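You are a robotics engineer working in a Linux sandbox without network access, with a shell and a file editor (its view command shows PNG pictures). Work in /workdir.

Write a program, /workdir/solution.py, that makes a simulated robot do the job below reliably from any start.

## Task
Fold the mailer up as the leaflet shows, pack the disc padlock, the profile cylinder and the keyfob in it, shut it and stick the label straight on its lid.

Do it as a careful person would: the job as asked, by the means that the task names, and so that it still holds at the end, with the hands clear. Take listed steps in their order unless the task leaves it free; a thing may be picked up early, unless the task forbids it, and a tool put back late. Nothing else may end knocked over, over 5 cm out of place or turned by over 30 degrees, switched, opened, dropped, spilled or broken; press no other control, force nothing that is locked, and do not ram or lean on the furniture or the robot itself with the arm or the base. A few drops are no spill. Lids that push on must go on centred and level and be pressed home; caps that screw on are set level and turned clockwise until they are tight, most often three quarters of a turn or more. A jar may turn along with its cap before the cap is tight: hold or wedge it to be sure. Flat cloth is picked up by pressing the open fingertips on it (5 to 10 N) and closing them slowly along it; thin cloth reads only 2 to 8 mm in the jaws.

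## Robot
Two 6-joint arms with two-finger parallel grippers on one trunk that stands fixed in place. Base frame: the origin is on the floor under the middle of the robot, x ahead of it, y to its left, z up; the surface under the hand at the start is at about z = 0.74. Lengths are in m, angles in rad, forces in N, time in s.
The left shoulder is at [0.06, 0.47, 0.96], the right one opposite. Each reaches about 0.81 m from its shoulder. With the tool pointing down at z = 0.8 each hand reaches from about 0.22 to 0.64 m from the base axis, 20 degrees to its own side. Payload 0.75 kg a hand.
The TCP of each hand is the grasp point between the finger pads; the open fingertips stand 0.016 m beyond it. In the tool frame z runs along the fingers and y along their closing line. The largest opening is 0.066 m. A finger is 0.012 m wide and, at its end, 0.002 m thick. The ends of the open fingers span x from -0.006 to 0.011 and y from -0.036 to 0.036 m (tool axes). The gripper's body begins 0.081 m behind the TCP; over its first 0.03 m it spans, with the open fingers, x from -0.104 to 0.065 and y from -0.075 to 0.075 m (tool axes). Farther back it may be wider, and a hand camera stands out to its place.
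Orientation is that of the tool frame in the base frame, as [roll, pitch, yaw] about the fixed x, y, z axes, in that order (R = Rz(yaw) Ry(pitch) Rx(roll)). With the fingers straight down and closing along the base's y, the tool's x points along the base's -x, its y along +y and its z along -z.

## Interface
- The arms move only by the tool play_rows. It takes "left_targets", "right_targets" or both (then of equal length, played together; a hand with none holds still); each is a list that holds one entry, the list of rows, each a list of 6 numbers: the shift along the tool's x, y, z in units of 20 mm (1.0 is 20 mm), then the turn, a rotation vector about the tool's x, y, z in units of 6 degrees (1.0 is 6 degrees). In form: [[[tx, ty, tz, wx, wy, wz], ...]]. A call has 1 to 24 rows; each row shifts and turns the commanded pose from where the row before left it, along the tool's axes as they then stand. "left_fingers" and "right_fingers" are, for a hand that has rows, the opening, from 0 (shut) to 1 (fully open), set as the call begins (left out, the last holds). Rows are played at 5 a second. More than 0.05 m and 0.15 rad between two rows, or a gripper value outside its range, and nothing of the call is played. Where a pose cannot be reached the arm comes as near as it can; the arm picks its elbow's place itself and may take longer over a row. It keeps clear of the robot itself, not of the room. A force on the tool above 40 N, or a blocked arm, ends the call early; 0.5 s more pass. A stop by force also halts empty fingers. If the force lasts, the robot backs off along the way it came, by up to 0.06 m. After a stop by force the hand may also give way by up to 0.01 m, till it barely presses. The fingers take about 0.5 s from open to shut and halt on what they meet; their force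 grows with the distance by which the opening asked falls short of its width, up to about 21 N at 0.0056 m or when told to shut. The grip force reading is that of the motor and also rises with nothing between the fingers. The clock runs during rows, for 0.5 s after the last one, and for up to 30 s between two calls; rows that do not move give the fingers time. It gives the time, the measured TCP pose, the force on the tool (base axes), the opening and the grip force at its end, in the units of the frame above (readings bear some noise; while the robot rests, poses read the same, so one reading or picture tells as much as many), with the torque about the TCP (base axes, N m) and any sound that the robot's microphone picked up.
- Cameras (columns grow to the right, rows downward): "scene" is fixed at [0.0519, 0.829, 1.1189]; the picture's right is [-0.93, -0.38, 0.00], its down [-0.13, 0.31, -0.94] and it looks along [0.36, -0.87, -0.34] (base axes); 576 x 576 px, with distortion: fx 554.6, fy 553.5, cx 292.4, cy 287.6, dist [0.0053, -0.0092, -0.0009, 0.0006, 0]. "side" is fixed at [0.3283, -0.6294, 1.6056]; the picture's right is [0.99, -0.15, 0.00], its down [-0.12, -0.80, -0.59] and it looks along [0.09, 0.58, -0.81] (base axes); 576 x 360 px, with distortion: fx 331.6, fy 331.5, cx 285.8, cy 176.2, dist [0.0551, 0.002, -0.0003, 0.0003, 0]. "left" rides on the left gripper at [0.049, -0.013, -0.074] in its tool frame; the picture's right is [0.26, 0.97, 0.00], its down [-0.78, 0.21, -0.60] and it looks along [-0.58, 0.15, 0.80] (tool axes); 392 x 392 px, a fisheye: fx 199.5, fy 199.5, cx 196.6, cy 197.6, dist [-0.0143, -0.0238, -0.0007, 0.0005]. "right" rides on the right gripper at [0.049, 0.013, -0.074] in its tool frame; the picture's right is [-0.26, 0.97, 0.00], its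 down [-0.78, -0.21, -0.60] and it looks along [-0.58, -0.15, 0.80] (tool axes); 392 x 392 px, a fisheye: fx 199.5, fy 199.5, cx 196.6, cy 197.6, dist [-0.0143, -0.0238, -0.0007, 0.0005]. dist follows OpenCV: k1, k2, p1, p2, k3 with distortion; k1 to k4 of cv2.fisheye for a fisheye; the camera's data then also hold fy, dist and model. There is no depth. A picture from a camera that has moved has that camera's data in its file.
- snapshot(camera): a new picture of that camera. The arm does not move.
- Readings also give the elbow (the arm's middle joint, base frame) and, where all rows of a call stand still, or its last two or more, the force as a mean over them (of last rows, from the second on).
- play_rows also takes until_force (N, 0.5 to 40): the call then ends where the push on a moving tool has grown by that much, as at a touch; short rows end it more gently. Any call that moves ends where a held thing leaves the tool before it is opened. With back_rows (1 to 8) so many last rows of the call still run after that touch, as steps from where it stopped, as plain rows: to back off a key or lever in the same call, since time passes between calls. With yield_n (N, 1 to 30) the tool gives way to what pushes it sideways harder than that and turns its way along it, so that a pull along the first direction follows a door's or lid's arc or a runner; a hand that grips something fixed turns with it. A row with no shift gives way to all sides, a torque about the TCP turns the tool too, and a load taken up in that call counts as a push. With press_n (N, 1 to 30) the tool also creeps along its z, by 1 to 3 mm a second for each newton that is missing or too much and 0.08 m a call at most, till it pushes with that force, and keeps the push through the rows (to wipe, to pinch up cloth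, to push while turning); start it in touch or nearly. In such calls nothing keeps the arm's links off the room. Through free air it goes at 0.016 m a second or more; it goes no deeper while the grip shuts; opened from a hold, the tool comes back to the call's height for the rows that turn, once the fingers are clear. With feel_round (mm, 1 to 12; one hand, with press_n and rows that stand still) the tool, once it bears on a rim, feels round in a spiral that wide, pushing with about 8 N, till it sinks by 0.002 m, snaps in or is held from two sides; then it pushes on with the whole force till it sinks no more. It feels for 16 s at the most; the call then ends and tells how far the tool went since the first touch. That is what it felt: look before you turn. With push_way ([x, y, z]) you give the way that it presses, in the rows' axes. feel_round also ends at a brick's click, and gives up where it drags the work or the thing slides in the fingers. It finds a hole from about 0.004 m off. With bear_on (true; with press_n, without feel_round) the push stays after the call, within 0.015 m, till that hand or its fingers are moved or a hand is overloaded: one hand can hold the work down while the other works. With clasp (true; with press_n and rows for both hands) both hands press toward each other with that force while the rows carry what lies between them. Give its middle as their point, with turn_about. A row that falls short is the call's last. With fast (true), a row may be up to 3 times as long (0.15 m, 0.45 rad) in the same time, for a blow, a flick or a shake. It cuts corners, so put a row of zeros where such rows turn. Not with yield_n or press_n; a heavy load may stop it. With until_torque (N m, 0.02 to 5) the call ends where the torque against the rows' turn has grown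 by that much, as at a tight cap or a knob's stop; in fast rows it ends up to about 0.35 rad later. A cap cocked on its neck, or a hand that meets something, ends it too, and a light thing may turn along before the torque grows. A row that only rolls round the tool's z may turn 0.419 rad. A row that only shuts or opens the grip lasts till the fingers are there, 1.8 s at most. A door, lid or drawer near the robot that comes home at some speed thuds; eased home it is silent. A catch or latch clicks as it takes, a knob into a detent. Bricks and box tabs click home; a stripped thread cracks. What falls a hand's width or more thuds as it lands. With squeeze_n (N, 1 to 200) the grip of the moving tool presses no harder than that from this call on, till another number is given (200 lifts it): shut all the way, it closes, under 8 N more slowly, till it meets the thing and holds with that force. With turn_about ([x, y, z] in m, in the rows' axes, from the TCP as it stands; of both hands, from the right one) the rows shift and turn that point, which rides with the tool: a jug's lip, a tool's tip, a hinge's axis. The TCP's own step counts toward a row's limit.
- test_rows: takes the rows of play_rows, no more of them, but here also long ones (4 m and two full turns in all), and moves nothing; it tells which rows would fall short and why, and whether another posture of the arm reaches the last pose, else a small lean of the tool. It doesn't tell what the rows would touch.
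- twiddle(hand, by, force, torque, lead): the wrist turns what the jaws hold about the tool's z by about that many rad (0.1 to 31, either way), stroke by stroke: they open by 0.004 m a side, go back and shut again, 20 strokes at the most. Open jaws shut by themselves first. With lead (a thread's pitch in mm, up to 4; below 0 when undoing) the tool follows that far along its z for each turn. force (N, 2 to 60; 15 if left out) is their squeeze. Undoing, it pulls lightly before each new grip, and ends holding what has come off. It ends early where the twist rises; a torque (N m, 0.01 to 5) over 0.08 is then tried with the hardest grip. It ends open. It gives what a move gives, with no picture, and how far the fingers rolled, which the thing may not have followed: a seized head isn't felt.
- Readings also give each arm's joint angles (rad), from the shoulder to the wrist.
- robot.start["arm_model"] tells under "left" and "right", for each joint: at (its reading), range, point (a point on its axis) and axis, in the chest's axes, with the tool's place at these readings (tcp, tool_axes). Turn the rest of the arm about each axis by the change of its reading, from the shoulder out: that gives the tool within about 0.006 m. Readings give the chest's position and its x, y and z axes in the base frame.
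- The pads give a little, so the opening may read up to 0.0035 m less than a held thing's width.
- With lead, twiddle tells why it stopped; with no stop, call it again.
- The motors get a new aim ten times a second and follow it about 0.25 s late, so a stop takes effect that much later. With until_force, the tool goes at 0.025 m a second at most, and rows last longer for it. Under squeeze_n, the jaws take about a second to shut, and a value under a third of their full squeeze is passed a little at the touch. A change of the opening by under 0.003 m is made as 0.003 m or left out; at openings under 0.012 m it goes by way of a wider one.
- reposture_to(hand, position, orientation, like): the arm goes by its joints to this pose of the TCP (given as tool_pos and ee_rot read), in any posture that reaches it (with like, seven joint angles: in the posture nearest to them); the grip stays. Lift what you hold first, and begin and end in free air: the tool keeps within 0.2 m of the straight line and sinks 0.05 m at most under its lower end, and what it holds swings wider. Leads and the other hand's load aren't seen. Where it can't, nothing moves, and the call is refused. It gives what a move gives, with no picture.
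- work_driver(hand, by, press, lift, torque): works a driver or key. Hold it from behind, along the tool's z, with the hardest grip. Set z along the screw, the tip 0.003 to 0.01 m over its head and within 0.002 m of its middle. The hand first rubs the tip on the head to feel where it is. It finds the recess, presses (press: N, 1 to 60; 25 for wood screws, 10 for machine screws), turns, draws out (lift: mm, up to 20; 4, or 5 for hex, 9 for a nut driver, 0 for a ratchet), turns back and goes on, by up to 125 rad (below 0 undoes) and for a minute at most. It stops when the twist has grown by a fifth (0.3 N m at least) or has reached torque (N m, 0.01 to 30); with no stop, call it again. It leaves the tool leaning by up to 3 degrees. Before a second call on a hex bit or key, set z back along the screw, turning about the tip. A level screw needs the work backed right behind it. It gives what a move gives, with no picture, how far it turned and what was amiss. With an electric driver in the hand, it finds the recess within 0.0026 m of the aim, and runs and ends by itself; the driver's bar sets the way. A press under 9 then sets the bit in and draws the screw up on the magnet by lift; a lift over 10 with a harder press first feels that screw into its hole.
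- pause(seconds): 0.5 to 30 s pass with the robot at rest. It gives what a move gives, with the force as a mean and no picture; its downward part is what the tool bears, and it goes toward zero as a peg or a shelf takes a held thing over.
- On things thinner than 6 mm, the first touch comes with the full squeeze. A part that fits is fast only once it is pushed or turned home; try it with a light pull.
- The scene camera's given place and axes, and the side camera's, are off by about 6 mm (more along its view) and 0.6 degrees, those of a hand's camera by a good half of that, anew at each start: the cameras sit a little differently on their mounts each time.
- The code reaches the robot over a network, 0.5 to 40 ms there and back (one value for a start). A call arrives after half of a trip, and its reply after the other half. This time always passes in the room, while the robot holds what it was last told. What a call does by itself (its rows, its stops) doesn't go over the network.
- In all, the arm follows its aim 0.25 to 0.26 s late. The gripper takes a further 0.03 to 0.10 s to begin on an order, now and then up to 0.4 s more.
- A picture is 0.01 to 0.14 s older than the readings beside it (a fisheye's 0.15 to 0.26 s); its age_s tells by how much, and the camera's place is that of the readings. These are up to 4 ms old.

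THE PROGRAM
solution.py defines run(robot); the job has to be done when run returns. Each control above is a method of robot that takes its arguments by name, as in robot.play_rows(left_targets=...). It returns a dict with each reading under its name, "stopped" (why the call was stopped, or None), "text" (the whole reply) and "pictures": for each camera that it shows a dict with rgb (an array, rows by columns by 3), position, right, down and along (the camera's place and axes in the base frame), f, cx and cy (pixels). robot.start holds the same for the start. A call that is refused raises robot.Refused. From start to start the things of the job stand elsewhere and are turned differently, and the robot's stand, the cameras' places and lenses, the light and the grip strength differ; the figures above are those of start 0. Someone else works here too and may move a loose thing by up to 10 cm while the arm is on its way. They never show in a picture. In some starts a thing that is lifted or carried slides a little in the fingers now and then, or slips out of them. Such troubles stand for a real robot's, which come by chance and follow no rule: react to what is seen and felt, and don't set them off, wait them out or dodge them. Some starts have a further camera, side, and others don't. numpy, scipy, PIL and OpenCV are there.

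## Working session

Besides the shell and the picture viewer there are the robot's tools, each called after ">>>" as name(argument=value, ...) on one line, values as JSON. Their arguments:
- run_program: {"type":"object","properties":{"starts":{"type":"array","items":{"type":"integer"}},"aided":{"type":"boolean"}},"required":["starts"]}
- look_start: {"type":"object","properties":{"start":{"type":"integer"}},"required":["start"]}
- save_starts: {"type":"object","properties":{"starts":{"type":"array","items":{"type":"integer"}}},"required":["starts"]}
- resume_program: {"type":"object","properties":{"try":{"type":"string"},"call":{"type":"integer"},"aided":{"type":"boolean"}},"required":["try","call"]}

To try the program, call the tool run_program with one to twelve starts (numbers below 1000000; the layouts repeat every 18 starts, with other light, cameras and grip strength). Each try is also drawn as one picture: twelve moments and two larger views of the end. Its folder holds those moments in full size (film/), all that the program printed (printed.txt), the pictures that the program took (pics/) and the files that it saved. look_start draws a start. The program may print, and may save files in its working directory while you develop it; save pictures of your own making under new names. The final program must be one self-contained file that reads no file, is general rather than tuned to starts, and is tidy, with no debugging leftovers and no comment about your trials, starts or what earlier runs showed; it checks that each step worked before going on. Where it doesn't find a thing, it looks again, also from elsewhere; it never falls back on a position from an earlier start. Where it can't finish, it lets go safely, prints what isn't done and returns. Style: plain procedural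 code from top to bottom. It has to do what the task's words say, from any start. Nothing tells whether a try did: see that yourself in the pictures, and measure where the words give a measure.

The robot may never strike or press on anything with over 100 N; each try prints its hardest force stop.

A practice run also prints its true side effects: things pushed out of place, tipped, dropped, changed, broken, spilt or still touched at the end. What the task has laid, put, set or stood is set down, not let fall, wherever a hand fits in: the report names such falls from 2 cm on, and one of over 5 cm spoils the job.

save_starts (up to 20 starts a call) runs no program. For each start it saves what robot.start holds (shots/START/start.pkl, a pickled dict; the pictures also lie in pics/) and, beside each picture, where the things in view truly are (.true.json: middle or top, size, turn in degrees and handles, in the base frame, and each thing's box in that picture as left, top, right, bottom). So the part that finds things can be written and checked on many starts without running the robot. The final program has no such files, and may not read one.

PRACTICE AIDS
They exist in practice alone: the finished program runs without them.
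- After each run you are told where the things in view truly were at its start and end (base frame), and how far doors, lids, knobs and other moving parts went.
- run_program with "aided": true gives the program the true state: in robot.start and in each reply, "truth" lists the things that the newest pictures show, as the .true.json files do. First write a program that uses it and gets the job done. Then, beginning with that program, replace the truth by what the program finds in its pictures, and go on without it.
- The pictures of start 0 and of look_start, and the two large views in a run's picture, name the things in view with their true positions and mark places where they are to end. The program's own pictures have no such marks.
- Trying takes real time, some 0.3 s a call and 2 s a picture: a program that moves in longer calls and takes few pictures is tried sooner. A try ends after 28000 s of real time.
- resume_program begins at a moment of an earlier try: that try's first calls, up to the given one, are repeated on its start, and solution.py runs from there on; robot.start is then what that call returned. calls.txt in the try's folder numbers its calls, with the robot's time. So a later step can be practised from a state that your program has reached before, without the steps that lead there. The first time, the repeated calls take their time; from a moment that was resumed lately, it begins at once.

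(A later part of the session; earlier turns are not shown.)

View /workdir/v/a.png

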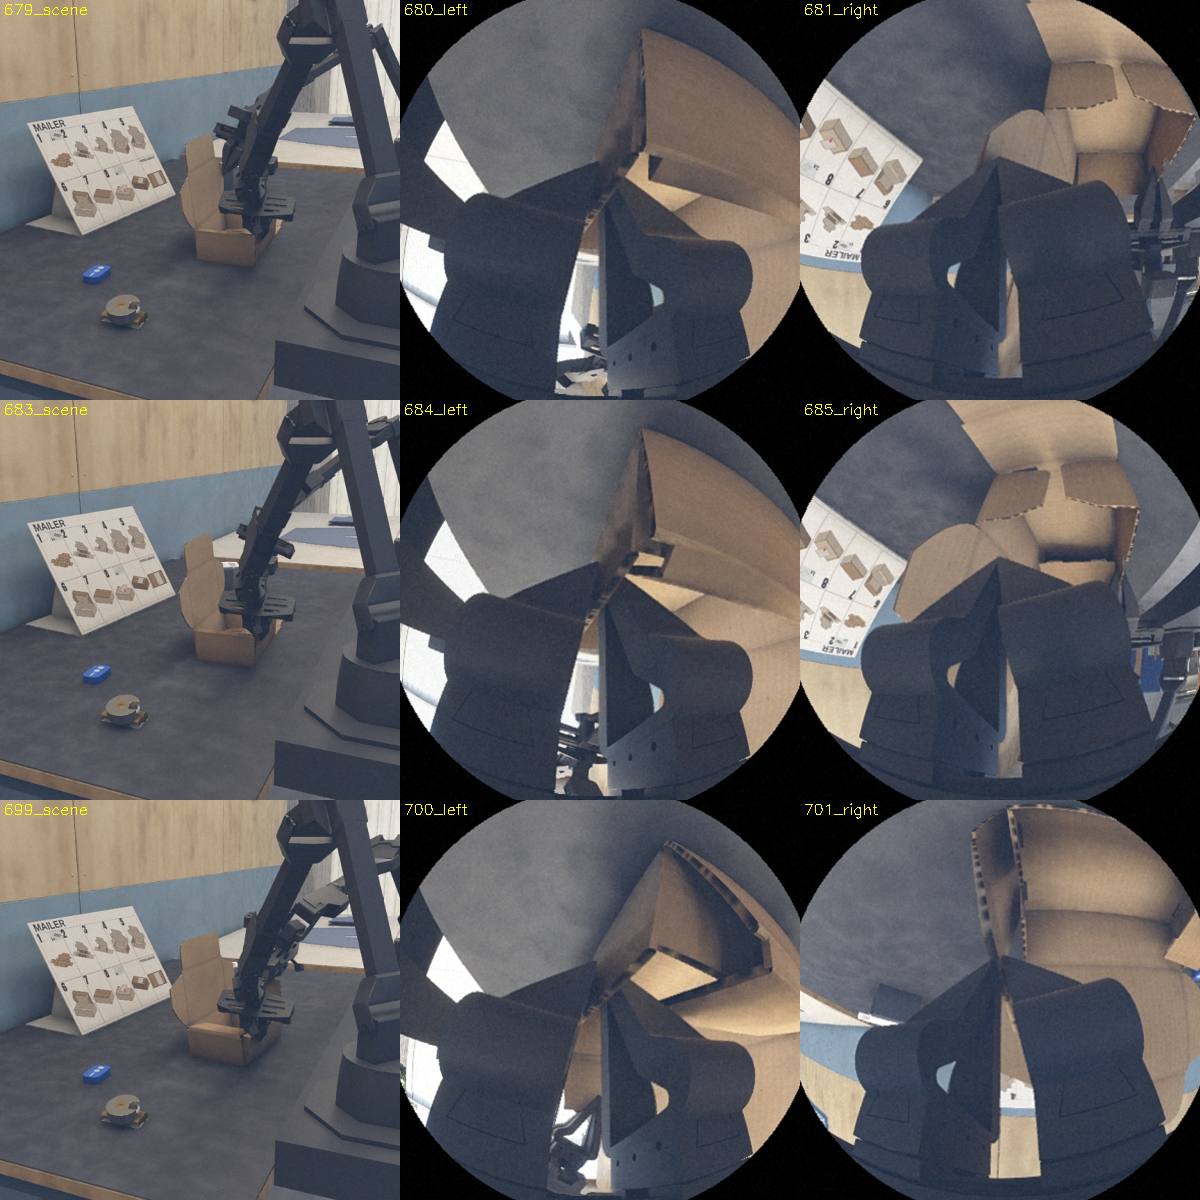

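```bash
cd /workdir/src; ls -la; wc -l *.py | tail -50; cat mk.sh; cat rs.sh
```

```text
total 928
drwxr-xr-x 3 agent agent   4096 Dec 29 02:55 .
drwxr-xr-x 9 agent agent   4096 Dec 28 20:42 ..
-rw-r--r-- 1 agent agent   1634 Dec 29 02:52 a_geo.py
-rw-r--r-- 1 agent agent   3475 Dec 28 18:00 b_model.py
-rw-r--r-- 1 agent agent   9554 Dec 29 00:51 c_arm.py
-rw-r--r-- 1 agent agent 217326 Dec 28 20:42 d_right.png
-rw-r--r-- 1 agent agent 521024 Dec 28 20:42 d_scene.png
-rw-r--r-- 1 agent agent  17555 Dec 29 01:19 d_see.py
-rw-r--r-- 1 agent agent   8574 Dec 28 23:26 e_act.py
-rw-r--r-- 1 agent agent  13415 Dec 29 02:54 f_fold.py
-rw-r--r-- 1 agent agent   2839 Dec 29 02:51 fake.py
-rw-r--r-- 1 agent agent  10436 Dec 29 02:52 g_items.py
-rw-r--r-- 1 agent agent   4344 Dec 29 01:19 h_shut.py
-rw-r--r-- 1 agent agent   6674 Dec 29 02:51 i_label.py
-rw-r--r-- 1 agent agent   2684 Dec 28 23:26 j_main.py
-rwxr-xr-x 1 agent agent    163 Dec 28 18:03 mk.sh
drwxr-xr-x 2 agent agent   4096 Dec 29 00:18 old
-rwxr-xr-x 1 agent agent    324 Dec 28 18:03 rs.sh
-rw-r--r-- 1 agent agent   2288 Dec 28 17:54 x16.py
-rw-r--r-- 1 agent agent    942 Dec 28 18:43 x17.py
-rw-r--r-- 1 agent agent     20 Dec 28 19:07 x18.py
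-rw-r--r-- 1 agent agent    130 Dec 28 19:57 x19.py
-rw-r--r-- 1 agent agent    972 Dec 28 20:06 x20.py
-rw-r--r-- 1 agent agent   1007 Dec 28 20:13 x21.py
-rw-r--r-- 1 agent agent   1293 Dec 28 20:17 x22.py
-rw-r--r-- 1 agent agent   2116 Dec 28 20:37 x23.py
-rw-r--r-- 1 agent agent    884 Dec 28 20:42 x24.py
-rw-r--r-- 1 agent agent    896 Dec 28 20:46 x25.py
-rw-r--r-- 1 agent agent   2763 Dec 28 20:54 x26.py
-rw-r--r-- 1 agent agent   1068 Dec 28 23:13 x27.py
-rw-r--r-- 1 agent agent     10 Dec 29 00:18 x28.py
-rw-r--r-- 1 agent agent    218 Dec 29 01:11 x29.py
-rw-r--r-- 1 agent agent     10 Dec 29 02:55 x30.py
-rw-r--r-- 1 agent agent     10 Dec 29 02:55 x31.py
-rw-r--r-- 1 agent agent   9968 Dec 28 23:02 z_dbg.py
    76 a_geo.py
    78 b_model.py
   225 c_arm.py
   335 d_see.py
   183 e_act.py
   320 f_fold.py
    44 fake.py
   212 g_items.py
    96 h_shut.py
   136 i_label.py
    59 j_main.py
    39 x16.py
    16 x17.py
     1 x18.py
     6 x19.py
    18 x20.py
    19 x21.py
    25 x22.py
    43 x23.py
    18 x24.py
    18 x25.py
    56 x26.py
    22 x27.py
     1 x28.py
     4 x29.py
     1 x30.py
     1 x31.py
   166 z_dbg.py
  2218 total
#!/bin/bash
cd /workdir/src; cat a_geo.py b_model.py c_arm.py d_see.py z_dbg.py e_act.py f_fold.py g_items.py h_shut.py i_label.py j_main.py "$@" > ../solution.py
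#!/bin/bash
# rs.sh RUN TAG [xN.py] : build a program that resumes from a checkpoint
cd /workdir/src; d=$(ls -d ../runs/$1*|head -1); ./mk.sh $3
echo "CK = '$(base64 -w0 $d/ck_$2.pkl)'; FIRST = '$2'" >> ../solution.py
python3 -c "import pickle;print('try','$(basename $d)','call',pickle.load(open('$d/ck_$2.pkl','rb'))[0])"
```

```bash
cd /workdir/src; cat f_fold.py
```

```text
# ---------------------------------------------------------------- folding the tray

ASTRIDE = 0.03


def take_card(hand, T, bend=1, opening=0.04):
    """Come along the fingers astride the card and pinch it; backs off where they shut on nothing."""
    travel(hand, drawn_back(T, 0.07), bend)
    go({hand: drawn_back(T, 0.04)}, {hand: opening})
    go({hand: T})
    if pinch(hand, T):
        return True
    release(hand, opening)
    return False


def release(hand, opening=0.03):
    T = aim(hand)
    go({hand: T})
    go({hand: T}, {hand: opening}, rest=1)
    go({hand: drawn_back(T, 0.07)})


def take_flap(name, x, edge, T, held_at):
    """Flick a flap on the left off the table and pinch it, while the right hand holds the blank down."""
    hold('right', *held_at)
    flick('left', name, x, edge, facing('left', 0, 0, 16), {name: 1}, 80)
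    scoop('left', name, x, edge, T)
    if pinch('left', T):
        return True
    release('left', OPENING)
    let_go('right')
    return False


def raise_back_wall(hand):
    """Lead the lid by its wing far over the base, so that the back wall springs back to upright."""
    grip = ('left wing', 195, 125, 1, ('back', 'lid', 'left wing'))
    if angle('back') < 15:
        path = steer(*grip, [(88, 0, 0, 50), (88, 40, 0, 35), (88, 88, 0, 15), (88, 44, 0, 25)])
        if not take_flap('left wing', 200, 150.6, path[0], (155, 65, 35)):
            return
        let_go('right')
        hold('right', -20, 60, 30)
        go({hand: path})
        let_go('right')
        start = (88, 44, 0, 25)
    else:
        start = (88, *map(angle, grip[4]))
        if not take_card(hand, steer(*grip, [start])[0], -1):
            return
    hold('right', -15, 168, 40)
    go({hand: steer(*grip, [start, (88, 90, 0, 10), (88, 130, 0, -12), (88, 153, 0, -28)])})
    wait(25)
    tell('top') #dbg
    go({hand: steer(*grip, [(88, 153, 0, -28), (88, 130, 3, -12), (88, 98, 11, 0), (88, 88, 3, 2)])})
    release(hand, 0.04)
    let_go('right')
    for name, degrees in (('back', 83), ('lid', 1), ('left wing', 4), ('left back ear', -8), ('right back ear', -8)):
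        expect(name, degrees, 4)


def raise_front_wall(hand):
    """Lead the front wall by its ear far over the base."""
    grip = ('left front ear', -106, 130, -1, ('front', 'left front ear'))
    if angle('front') < 25:
        path = steer(*grip, [(90, 0, 50), (110, 40, 30), (130, 80, 0)])
        if not take_flap('left front ear', -95, 158.4, path[0], (-22, 22, 24, 0, 0, 170)):
            return
        go({hand: path[:-1]})
        let_go('right')
    elif not take_card(hand, steer(*grip, [(130, *map(angle, grip[4]))])[0], -1):
        return
    hold('right', -15, 178, 40)
    path = steer(*grip, [(130, 92, -10), (120, 110, -30), (110, 130, -40), (100, 150, -40)])
    go({hand: steer(*grip, [(130, 80, 0), (130, 92, -10)])[:-1] + path})
    insist(hand, path[-1])
    wait(25)
    tell('top') #dbg
    go({hand: path[::-1]})
    release(hand, 0.04)
    let_go('right')
    for name, degrees in (('front', 84), ('left front ear', -6), ('right front ear', -6)):
        expect(name, degrees, 4)


def grip_front(hand, degrees, y=50, force=14):
    """Pinch the front wall from above and press the mailer to the table by it."""
    R = facing(hand, 90, 0, 35)
    found, held = (placed(R, on_panel('front', {'front': a}, -108, SIDE[hand] * y)) for a in (angle('front'), degrees))
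    if not take_card(hand, found):
        return False
    go({hand: [held, (held, -UP * force)]})
    return True


def grip_back_ear(hand):
    """Draw the back wall upright by its ear, and press the mailer to the table by it."""
    name = hand + ' back ear'
    frames = [panel_frames({'back': a, name: 90})[name] for a in np.linspace(angle('back'), 89, 4)]
    upright = placed(facing(hand, 180, 26, -3), apply(frames[-1], np.array([106, SIDE[hand] * 138, 0]) * MM))
    path = [frame @ inv(frames[-1]) @ upright for frame in frames]
    if take_card(hand, path[0]):
        go({hand: path[1:] + [(path[-1], -UP * 12)]})
        expect('back', 89, 3)


def fold_back_ear(hand):
    name, path = hand + ' back ear', []
    for degrees, z, heading, back, out in between([(-33, 32, 90, 7, 56), (35, 30, 75, 20, 55), (80, 26, 60, 34, 46),
                                                   (120, 22, 45, 42, 33), (163, 18, 45, 42, 32)], 12):
        R = facing(hand, heading, back, out)
        push = panel_frames({name: degrees})[name][:3, 2]
        path.append(placed(R, on_panel(name, {name: degrees}, 61.5 + z, SIDE[hand] * 146, -1.5), leading(R, push)))
    hold(OTHER[hand], -15, 170, 42)
    travel(hand, nudge(drawn_back(path[0], 0.07), UP * 0.04), -1)
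    go({hand: [drawn_back(path[0], 0.03), path[0]]}, {hand: 0})
    go({hand: path})
    insist(hand, path[-1])
    wait(2)
    go({hand: [path[-2], path[-3], drawn_back(path[-3], 0.11)]})
    let_go(OTHER[hand])
    expect(name, 90, 6)


def fold_front_ear(hand):
    name, R = hand + ' front ear', facing(hand, 0, 5, 12)
    path = [placed(R, on_panel(name, {'front': 85, name: degrees}, -118, SIDE[hand] * 138, -12) - UP * 0.008)
            for degrees, in between([(-25,), (172,)], 12)]
    if not grip_front(OTHER[hand], 85):
        return
    travel(hand, nudge(path[0], UP * 0.07))
    go({hand: nudge(path[0], UP * 0.03)}, {hand: 0})
    go({hand: path})
    wait(2)
    go({hand: path[::-1][:8] + [nudge(path[-9], UP * 0.06)]})
    release(OTHER[hand])
    expect(name, 90, 6)


def side_panels(hand):
    return [hand + name for name in (' outer wall', ' wall top', ' inner wall')]


def clear_wing(hand):
    """Bend the lid's wing back a little, where it stands in the way of the side wall's corner."""
    near, far = (placed(facing(hand, 90, 20, 35), spot(hand, x, 138, 132)) for x in (25, 88))
    travel(hand, near)
    go({hand: near}, {hand: 0})
    go({hand: far}, step=0.012, rest=2)
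    tell('wing') #dbg
    go({hand: near})
    tell('wing') #dbg
    for name in ('lid', hand + ' wing'):
        expect(name, -3, 4)


def start_side(hand):
    """Tip the tray to get under the flat side wall, and bend that up so that it stays off the table."""
    s, holder, chain = SIDE[hand], OTHER[hand], side_panels(hand)
    if not grip_front(holder, 88):
        return
    if angle('back') > 83:
        clear_wing(hand)
    flat, held = angle(chain[0]) < 12, aim(holder)
    first = (s * 95, 0, 25, 25) if flat else (s * 97, angle(chain[0]), 10, 15)
    path = steer(chain[2], -38, s * 222, -s, chain, [first, (s * 108, 45, 15, 15), (s * 120, 85, 8, 8)])
    if flat:
        go({holder: nudge(held, UP * 0.02 + box()[:3, 0] * 0.004)}, step=0.008)
        scoop(hand, chain[2], -38, 243, path[0])
        go({holder: [held, (held, -UP * 17)]}, step=0.005)
        go({hand: path[0]})
    if pinch(hand, path[0]) if flat else take_card(hand, path[0], 1, OPENING):
        go({hand: path})
        tell('top') #dbg
        go({hand: path[::-1][:7]})
        for name, degrees in zip(chain, (40, 4, 8)):
            expect(name, degrees, 6)
    release(hand, 0.04)
    release(holder)


def over_side(hand, y, z, heading=180, out=0):
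    """The pose with the inner fingertip there and the jaws across the side wall."""
    R = facing(hand, heading, 0, out)
    return placed(R, spot(hand, -28, y, z), finger_towards(R, -SIDE[hand] * box()[:3, 1], ASTRIDE + 0.002))


def rolling_path(hand):
    """A finger's way against the straight side wall, till that stands upright with its inner half nearly level."""
    s, (outer, top, inner), path = SIDE[hand], side_panels(hand), []
    for a, b, heading, out in between([(27, 10, 135, 22), (52, 20, 145, 20), (70, 60, 165, 14)]):
        R = facing(hand, heading, 0, out)
        tip = finger_towards(R, -s * box()[:3, 1], ASTRIDE + 0.002)
        path.append(against(inner, {outer: a, top: b / 2, inner: b / 2}, -28, s * 243, 30, R, tip, 23))
    return path + [over_side(hand, *stage) for stage in between([(94, 94, 170, 12), (85, 87, 176, 10), (79, 80, 180, 8)], 6)]


def righting_path(hand):
    """The way of the jaws astride a side wall that was rolled before and has sprung back."""
    s, outer, path = SIDE[hand], hand + ' outer wall', []
    for lean, y in between([(np.clip(96 - angle(outer), 15, 48), 160), (0, 155)], 6):
        R = facing(hand, 180 - 1.2 * lean, 0.2 * lean, 0.67 * lean)
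        tip = finger_towards(R, s * box()[:3, 1], ASTRIDE)
        path.append(placed(R, on_panel(outer, {outer: 90 - lean}, -28, s * y, -2), tip))
    return path


def roll_side(hand):
    """Push the side wall up and over the ears; bend its top from close by, which later drives its tabs into their slots."""
    holder, (outer, top, inner), outward = OTHER[hand], side_panels(hand), SIDE[hand] * box()[:3, 1]
    first, sprung = angle(holder + ' outer wall') < 80, angle(top) + angle(inner) > 50
    if first and sprung:
        grip_back_ear(holder)
        release(holder)
    if not grip_front(holder, 88, 33, 18):
        return
    path = righting_path(hand) if sprung else rolling_path(hand)
    ready = nudge(path[0], outward * 0.006)
    travel(hand, nudge(ready, UP * 0.08 + outward * 0.02))
    go({hand: ready}, {hand: ASTRIDE})
    if push_through(hand, path + path[-1:]):
        go({hand: (aim(hand), S['force'][hand] * [0.5, 0.5, 1]), holder: (aim(holder), -UP * 14)})
        tell('level') #dbg
        if first:
            release(holder)
            grip_back_ear(holder)
        stages = [(77, 70, 180, 8), (76, 62, 180, 4), (76, 52, 180, 0), (76, 40, 180, 0), (80, 28, 180, 0)][2 * sprung:]
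        if go({hand: [(over_side(hand, *stage), -UP * 4) for stage in stages]}, step=0.004) and arrived(hand, 0.012):
            tell('astride') #dbg
            wait(15)
            seat_tabs(hand)
    release(hand, ASTRIDE)
    release(holder)
    for name, degrees in zip(side_panels(hand), (90, 80, 100) if S['clicks'] else (50, 50, 60)):
        expect(name, degrees, 0 if S['clicks'] else 8)
    for name in (hand + ' front ear', hand + ' back ear'):
        expect(name, 90, 0 if S['clicks'] else 4)


def seat_tabs(hand):
    """Squeeze the rolled wall so that its tabs cross the floor, from lower down where the jaws stall;
    then drag them down, lightly and hard, into their slots."""
    T, low = (placed(facing(hand, 180, 0, 0), spot(hand, -28, 100, z)) for z in (15, 8))
    opening = ASTRIDE
    for _ in range(3):
        go({hand: T}, {hand: opening})
        go({hand: [T, nudge(T, UP * 0.003), nudge(T, UP * 0.007)]}, {hand: 0}, rest=3)
        show(hand); tell('squeezed') #dbg
        if width(hand) < 0.006:
            return
        if width(hand) > 0.012:
            T, opening = nudge(low, -UP * 0.002), width(hand) + 0.005
            continue
        squeezed, opening = where(hand), 0.016
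        go({hand: squeezed}, {hand: 0}, rest=1, squeeze_n=6)
        for depth, squeeze, push in ((0.004, 6, 8), (0.009, 18, 22)):
            if not S['clicks']:
                go({hand: (nudge(squeezed, -UP * depth), -UP * push)}, {hand: 0}, rest=1, squeeze_n=squeeze)
                show(hand, S['clicks']); tell('dragged') #dbg
        go({hand: where(hand)})
        go({hand: aim(hand)}, {hand: 0.0105}, rest=2)
        go({hand: (low, -UP * 3)}, step=0.003, rest=1)
        go({hand: low}, {hand: opening}, rest=1, squeeze_n=200)
        show(hand, S['clicks']); tell('opened') #dbg
        if S['clicks']:
            return


def press_side(hand):
    """Press on the rolled wall's top till its tabs have clicked all the way home."""
    T = placed(facing(hand, 90, 20, 0), spot(hand, -3, 97, 71))
    travel(hand, nudge(T, UP * 0.03))
    go({hand: nudge(T, UP * 0.008)}, {hand: 0}, rest=2)
    for force in (19, 24, 28, 32):
        go({hand: [T, (T, -UP * force)]}, step=0.004, rest=1)
        show(hand, S['clicks']) #dbg
        go({hand: [T, nudge(T, UP * 0.008)]})
        if S['clicks'] >= 2:
            break
    go({hand: nudge(T, UP * 0.04)})
    for name in (side_panels(hand) + [hand + ' front ear', hand + ' back ear']) * (S['clicks'] > 0):
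        expect(name, 90, 0)
    tell('pressed') #dbg
    return S['clicks'] > 0


def seen_folded(hand, name, least, choices):
    """Look at the panel from both sides; True where it stands at that angle at least."""
    pictures = look(hand, name=name, choices=choices), look(OTHER[hand])
    fits = np.concatenate([picture['fits'][name] for picture in pictures])
    check(name, fits) #dbg
    if angle(name) < least or fits.sum() < 0.45 * len(fits): RETRY.append(name) #dbg
    return angle(name) >= least and fits.sum() >= 0.45 * len(fits)


def fold(step, hand, name, least):
    """Do a folding step till its panel is seen to stay folded."""
    for _ in range(4):
        step(hand)
        if seen_folded(hand, name, least, [{name: degrees} for degrees in (0, 18, 36, 54, 72, 90)]):
            return True
    return False


def lock_side(hand):
    shapes = [dict(zip(side_panels(hand), degrees)) for degrees in ((40, 4, 8), (45, 18, 30), (35, 20, 65), (50, 50, 60), (90, 72, 106))]
    S['clicks'] = 0
    for _ in range(5):
        if not S['clicks']:
            roll_side(hand)
        if seen_folded(hand, hand + ' outer wall', 75, shapes):
            if press_side(hand):
                return True
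            seen_folded(hand, hand + ' outer wall', 75, shapes)
        elif angle(hand + ' outer wall') < 75:
            S['clicks'] = 0
    return False
```

```bash
cd /workdir/src; cat a_geo.py b_model.py c_arm.py
```

```text
import itertools

import cv2
import numpy as np
from scipy.spatial.transform import Rotation

HANDS = ('left', 'right')
SIDE = {'left': 1, 'right': -1}
OTHER = {'left': 'right', 'right': 'left'}
TABLE = 0.74
CARD = 0.003
MM = 0.001
UP = np.array([0.0, 0.0, 1.0])
S = {}


# ---------------------------------------------------------------- geometry

def turn(vector):
    return cv2.Rodrigues(np.asarray(vector, float))[0]


def rot(axis, degrees):
    return turn(np.radians(degrees) * np.eye(3)['xyz'.index(axis)])


def rotvec(R):
    return Rotation.from_matrix(R).as_rotvec()


def pose(p, R=np.eye(3)):
    T = np.eye(4)
    T[:3, :3], T[:3, 3] = R, p
    return T


def inv(T):
    return pose(-T[:3, :3].T @ T[:3, 3], T[:3, :3].T)


def apply(T, points):
    return np.asarray(points) @ T[:3, :3].T + T[:3, 3]


def gap(A, B):
    """Shift and turn from pose A to pose B, in base axes."""
    return np.r_[B[:3, 3] - A[:3, 3], rotvec(B[:3, :3] @ A[:3, :3].T)]


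def nudge(T, step):
    step = np.r_[step, np.zeros(6 - len(step))]
    return pose(T[:3, 3] + step[:3], turn(step[3:]) @ T[:3, :3])


def blend(A, B, t):
    return nudge(A, t * gap(A, B))


def unit(v):
    return v / (np.linalg.norm(v, axis=-1, keepdims=True) + 1e-12)


def nearest_rotation(M):
    u, _, v = np.linalg.svd(M)
    return u @ v


def inside(polygon, points):
    hit = np.zeros(points.shape[:-1], bool)
    x, y = points[..., 0], points[..., 1]
    for a, b in zip(polygon, np.roll(polygon, -1, 0)):
        if a[1] != b[1]:
            hit ^= ((a[1] > y) != (b[1] > y)) & (x < a[0] + (y - a[1]) * (b[0] - a[0]) / (b[1] - a[1]))
    return hit


# ---------------------------------------------------------------- the mailer
# Its frame lies under the middle of the base, x towards the lid, y to the left. Outlines are in mm on the flat blank.

def mirror_x(points):
    return [(-x, y) for x, y in points[::-1]]


def mirror_y(points):
    return [(x, -y) for x, y in points[::-1]]


def make_panels():
    """name: (parent, point on the crease, axis of the crease, outline)"""
    ear = [(65, 100), (127, 100), (124.4, 133.8), (110.7, 158.4), (68.5, 158.4), (65, 155)]
    wing = [(131.5, 92), (243, 92), (222, 150.6), (183, 150.6), (165.5, 139.7), (149, 126), (137.3, 110.5)]
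    tuck = [(309.6, 70), (306.3, 78.3), (300.5, 84.7), (290, 88), (248.3, 88)]
    front = [(-61.5, 100), (-128.5, 100), (-128.5, 12), (-120, 8)]
    panels = {
        'base': (None, (0, 0), (0, 0), [(-61.5, -103.2), (61.5, -103.2), (61.5, 103.2), (-61.5, 103.2)]),
        'back': ('base', (61.5, 0), (0, -1), [(61.5, -100), (128.6, -100), (128.6, 100), (61.5, 100)]),
        'front': ('base', (-61.5, 0), (0, 1), front + [(-117.5, 0)] + mirror_y(front)),
        'lid': ('back', (128.6, 0), (0, -1), [(128.6, -92), (248.3, -92), (248.3, 92), (128.6, 92)]),
        'tuck': ('lid', (248.3, 0), (0, -1), tuck + mirror_y(tuck)),
    }
    for side, s in SIDE.items():
        for name, parent, y, outline in (
                ('outer wall', 'base', 103.2, [(-62.6, 103.2), (62.6, 103.2), (62.6, 172), (-62.6, 172)]),
                ('wall top', side + ' outer wall', 170.2, [(-58.4, 170.2), (58.4, 170.2), (58.4, 177), (-58.4, 177)]),
                ('inner wall', side + ' wall top', 177, [(-58.4, 177), (58.4, 177), (55.4, 243), (-55.4, 243)]),
                ('back ear', 'back', 100, ear), ('front ear', 'front', 100, mirror_x(ear)), ('wing', 'lid', 92, wing)):
            panels[side + ' ' + name] = (parent, (0, s * y), (s, 0), outline if s > 0 else mirror_y(outline))
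    return {n: (parent, np.r_[point, 0] * MM, np.r_[axis, 0.0], np.array(outline) * MM)
            for n, (parent, point, axis, outline) in panels.items()}


PANELS = make_panels()
NAMES = list(PANELS)
SLOTS = np.array([(x, y) for x in (-32.3, 32.3) for y in (-97.5, 97.5)]) * MM

# What is estimated: per arm six joint offsets and a shift of its foot, the mailer's x, y and yaw, and its fold angles.
OFFSETS = {'left': slice(0, 6), 'right': slice(9, 15)}
FOOT = {'left': slice(6, 9), 'right': slice(15, 18)}
PLACE = slice(18, 21)
FOLD = {name: 21 + i for i, name in enumerate(NAMES)}


def box():
    x, y, yaw = S['x'][PLACE]
    return pose([x, y, TABLE], turn(yaw * UP))


def angle(name):
    return float(np.degrees(S['x'][FOLD[name]]))


def panel_frames(changed={}):
    """For each panel, the pose that takes points of the flat blank's middle plane to the base frame."""
    frames = {}
    for name, (parent, point, axis, _) in PANELS.items():
        R = turn(np.radians(changed.get(name, angle(name))) * axis)
        frames[name] = frames[parent] @ pose(point - R @ point, R) if parent else box() @ pose(UP * CARD / 2)
    return frames


def believe(index, value, spread):
    S['x'][index] = value
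    S['P'][index, :] = S['P'][:, index] = 0
    S['P'][index, index] = np.diag(np.square(spread)) if np.ndim(spread) else spread ** 2


def expect(name, degrees, spread):
    believe(FOLD[name], np.radians(degrees), np.radians(spread))


def may_have_slid(distance):
    S['P'][PLACE, PLACE] += np.diag([distance, distance, distance / 0.12]) ** 2


# ---------------------------------------------------------------- the arms
# The joints are soft, so each command is set ahead of the aim by what friction, weight and a wanted push take up.

USED = [0, 1, 3, 4, 5, 6]
RUB = np.array([2.4, 3.0, 3.0, 2.3, 3.8, 3.0]) / 1000
RUB_PER_LOAD = np.array([0, 1.25, 1.1, 2.5, 0, 0]) / 1000
SAG = np.array([0, 2.05, 2.0, 9.2, 4.5, 5.0]) / 1000
STIFFNESS = np.array([43, 265, 227, 78, 37, 10.4])
DOWN = np.diag([-1.0, 1.0, -1.0])
TIP = np.array([4, 0, 16]) * MM
OPENING = 0.066
NO_FORCE = np.zeros(3)


def learn_arm(model):
    shoulder_height = UP * S['now']['chest position'][2]
    return {'at': np.array(model['at'])[USED], 'range': np.array(model['range'])[USED],
            'point': np.array(model['point'])[USED] + shoulder_height, 'axis': unit(np.array(model['axis'])[USED]),
            'tool': pose(model['tcp'] + shoulder_height, nearest_rotation(np.array(model['tool_axes']).T))}


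def forward(hand, q):
    """Tool pose, its Jacobian and the joints' places."""
    arm, T, points, axes = S['arm'][hand], np.eye(4), [], []
    for point, axis, change in zip(arm['point'], arm['axis'], q - arm['at']):
        points.append(apply(T, point))
        axes.append(T[:3, :3] @ axis)
        R = turn(axis * change)
        T = T @ pose(point - R @ point, R)
    T, points, axes = T @ arm['tool'], np.array(points), np.array(axes)
    return T, np.r_[np.cross(axes, T[:3, 3] - points).T, axes.T], points


def inverse(hand, T, q):
    """Joint angles near q for the pose T, and by how much they miss it."""
    limits = S['arm'][hand]['range']
    for _ in range(40):
        A, J, _ = forward(hand, q)
        miss = gap(A, T)
        if np.abs(miss).max() < 2e-5:
            break
        step = np.linalg.solve(J.T @ J + 1e-5 * np.eye(6), J.T @ miss)
        q = np.clip(q + step * min(1, 0.4 / np.abs(step).max()), limits[:, 0], limits[:, 1])
    return q, np.linalg.norm(miss[:3]) + 0.1 * np.linalg.norm(miss[3:])


def weight_torques(hand, q):
    T, J, points = forward(hand, q)
    torques = np.zeros(6)
    for centre, count, weight in ((points[2], 2, 7.85), (points[4], 4, 6.87), (apply(T, [-0.01, 0, -0.1]), 6, 8.83)):
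        torques[:count] += weight * np.cross(J[3:, :count].T, centre - points[:count]) @ UP * -1
    return torques


def reading(hand):
    return pose(S['now'][hand + '_tool_pos'], Rotation.from_euler('xyz', S['now'][hand + '_ee_rot']).as_matrix())


def read_joints(hand):
    return inverse(hand, reading(hand), np.array(S['now'][hand + '_joint angles'])[USED])[0]


def width(hand):
    return S['now'][hand + '_gripper_width']


def true_pose(hand, q):
    return nudge(forward(hand, q + S['x'][OFFSETS[hand]])[0], S['x'][FOOT[hand]])


def true_joints(hand, T, q):
    offsets = S['x'][OFFSETS[hand]]
    q, miss = inverse(hand, nudge(T, -S['x'][FOOT[hand]]), q + offsets)
    return q - offsets, miss


def where(hand):
    return true_pose(hand, read_joints(hand))


def aim(hand):
    return true_pose(hand, S['q'][hand])


def take_over(hand, commanded=None):
    """Go on from where the hand stands, with its command at this pose; after a stop, at one that just holds it there."""
    q = S['q'][hand] = read_joints(hand)
    torques = weight_torques(hand, q)
    commanded = forward(hand, q - SAG * torques)[0] if commanded is None else commanded
    lead = inverse(hand, commanded, q)[0] + SAG * torques - q
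    S['commanded'][hand], S['force'][hand] = commanded, NO_FORCE
    S['way'][hand] = np.clip(lead / (RUB + RUB_PER_LOAD * abs(torques)), -1, 1)


def repose(hand, q, halvings=2):
    """Go to a posture by the joints, in shorter moves where it is refused; False where the robot stopped short."""
    T = forward(hand, q)[0]
    trace('repose', hand, q) #dbg
    try:
        S['now'] = S['robot'].reposture_to(hand=hand, position=T[:3, 3].tolist(), like=np.insert(q, 2, 0).tolist(),
                                           orientation=Rotation.from_matrix(T[:3, :3]).as_euler('xyz').tolist())
    except S['robot'].Refused:
        import sys; note('refused', hand, q, sys.exc_info()[1]) #dbg
        return halvings > 0 and all(repose(hand, stop, halvings - 1) for stop in ((S['q'][hand] + q) / 2, q))
    trace('played') #dbg
    take_over(hand, None if S['now']['stopped'] else T)
    return not S['now']['stopped']


def posture(hand, T, bend=1):
    """Joint angles for a pose, with the wrist bent down (1) or up (-1)."""
    found = []
    for twist in (-2, 0, 2):
        for roll in (-2, 0, 2):
            q, miss = true_joints(hand, T, np.array([0.6, 0.5, 1.7, twist, 0.8 * bend, roll]))
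            found.append((round(miss, 3), q[4] * bend < 0, tuple(q)))
    return np.array(min(found)[2])


def column(hand, q):
    """Postures that lead from this one up, till the hand is clear of the standing lid; drawn in where the arm is too short."""
    T, _, points = forward(hand, q)
    rise, postures, inward = max(0, 1.29 - points[4][2]), [q], unit((points[1] - points[4]) * [1, 1, 0])
    for height in np.linspace(0, rise, int(rise / 0.13) + 2)[1:]:
        for distance in np.arange(0, 0.2, 0.02):
            q, miss = inverse(hand, nudge(T, UP * height + inward * distance), postures[-1])
            if miss < 0.001 and q[2] > 0.5:
                postures.append(q)
                break
    return postures


def withdraw(hand):
    for q in column(hand, S['q'][hand])[1:]:
        repose(hand, q)


def travel(hand, T, bend=1):
    """Go to a pose in free air by the joints; longer ways lead up, across and down."""
    postures = column(hand, posture(hand, T, bend))
    if abs(postures[0] - S['q'][hand]).max() < 0.3 and repose(hand, postures[0]):
        return
    for _ in range(2):
        withdraw(hand)
        if all(repose(hand, q) for q in postures[::-1]):
            return
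    raise RuntimeError('the way of the %s arm is blocked' % hand)


def stand_by(hand):
    travel(hand, pose([0.36, SIDE[hand] * 0.3, 1.0], DOWN))


def subdivide(paths, step, turn_step):
    """Cut the hands' paths of (pose, force) into equally many steps."""
    count = max(len(path) for path in paths.values())
    paths = {hand: path + path[-1:] * (count - len(path)) for hand, path in paths.items()}
    fine = {hand: [] for hand in paths}
    for k in range(1, count):
        pairs = {hand: (*path[k - 1], *path[k]) for hand, path in paths.items()}
        changes = [np.r_[gap(A, B), g - f].reshape(3, 3) for A, f, B, g in pairs.values()]
        n = max(1, int(np.ceil((np.linalg.norm(changes, axis=2) / [step, turn_step, 2.5]).max())))
        for hand, (A, f, B, g) in pairs.items():
            fine[hand] += [(blend(A, B, t), f + t * (g - f)) for t in np.arange(1, n + 1) / n]
    return fine


def row(A, B):
    D = inv(A) @ B
    return np.r_[D[:3, 3] / 0.02, np.degrees(rotvec(D[:3, :3])) / 6].tolist()


def command_for(hand, T, force):
    """The next command on the hand's way, for it to be at T and push with that force at its fingertips."""
    q, miss = true_joints(hand, T, S['q'][hand])
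    trace('reach', hand, T, q, miss) #dbg
    torques, J = weight_torques(hand, q), forward(hand, q + S['x'][OFFSETS[hand]])[1]
    S['way'][hand] = np.clip(S['way'][hand] + (q - S['q'][hand]) / 0.001, -1, 1)
    S['q'][hand], S['force'][hand] = q, force
    push = J.T @ np.r_[force, np.cross(T[:3, :3] @ TIP, force)] / STIFFNESS
    return forward(hand, q + S['way'][hand] * (RUB + RUB_PER_LOAD * abs(torques)) - SAG * torques + push)[0]


def go(paths, fingers={}, step=0.03, rest=0, **options):
    """Move the hands along their paths of true poses, or of (pose, force); False where the robot stopped short."""
    paths = {hand: [(aim(hand), S['force'][hand])] + [point if isinstance(point, tuple) else (point, NO_FORCE)
                                                      for point in (path if isinstance(path, list) else [path])]
             for hand, path in paths.items()}
    commands = {hand: [(T, NO_FORCE) for T in [S['commanded'][hand]] + [command_for(hand, *point) for point in path]]
                for hand, path in subdivide(paths, step, 0.11).items()}
    commands = {hand: [S['commanded'][hand]] + [T for T, _ in path + path[-1:] * rest]
                for hand, path in subdivide(commands, 0.049, 0.148).items()}
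    for first in range(0, len(next(iter(commands.values()))) - 1, 24):
        arguments = dict(options)
        for hand, path in commands.items():
            part = path[first:first + 25]
            arguments[hand + '_targets'] = [[row(A, B) for A, B in zip(part, part[1:])]]
            S['commanded'][hand] = part[-1]
            if hand in fingers:
                arguments[hand + '_fingers'] = float(np.clip(fingers[hand] / OPENING, 0, 1))
        S['now'] = S['robot'].play_rows(**arguments)
        S['clicks'] += S['now']['text'].count('click')
        trace('played') #dbg
        if S['now']['stopped'] or 'out of reach' in S['now']['text']:
            for hand in HANDS:
                take_over(hand)
            return False
    return True


def facing(hand, heading=0, back=0, out=0):
    """Fingers down, the camera looking to the lid (heading 0) or across the mailer (90), the wrist leant back and out."""
    s = SIDE[hand]
    return box()[:3, :3] @ rot('x', -s * out) @ rot('y', -back) @ rot('z', -s * heading) @ DOWN


def spot(hand, x, y, z):
    """A point in mm in the mailer's frame, y counted towards that hand's side."""
    return apply(box(), np.array([x, SIDE[hand] * y, z]) * MM)


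def placed(R, target, point=TIP):
    return pose(target - R @ point, R)
```

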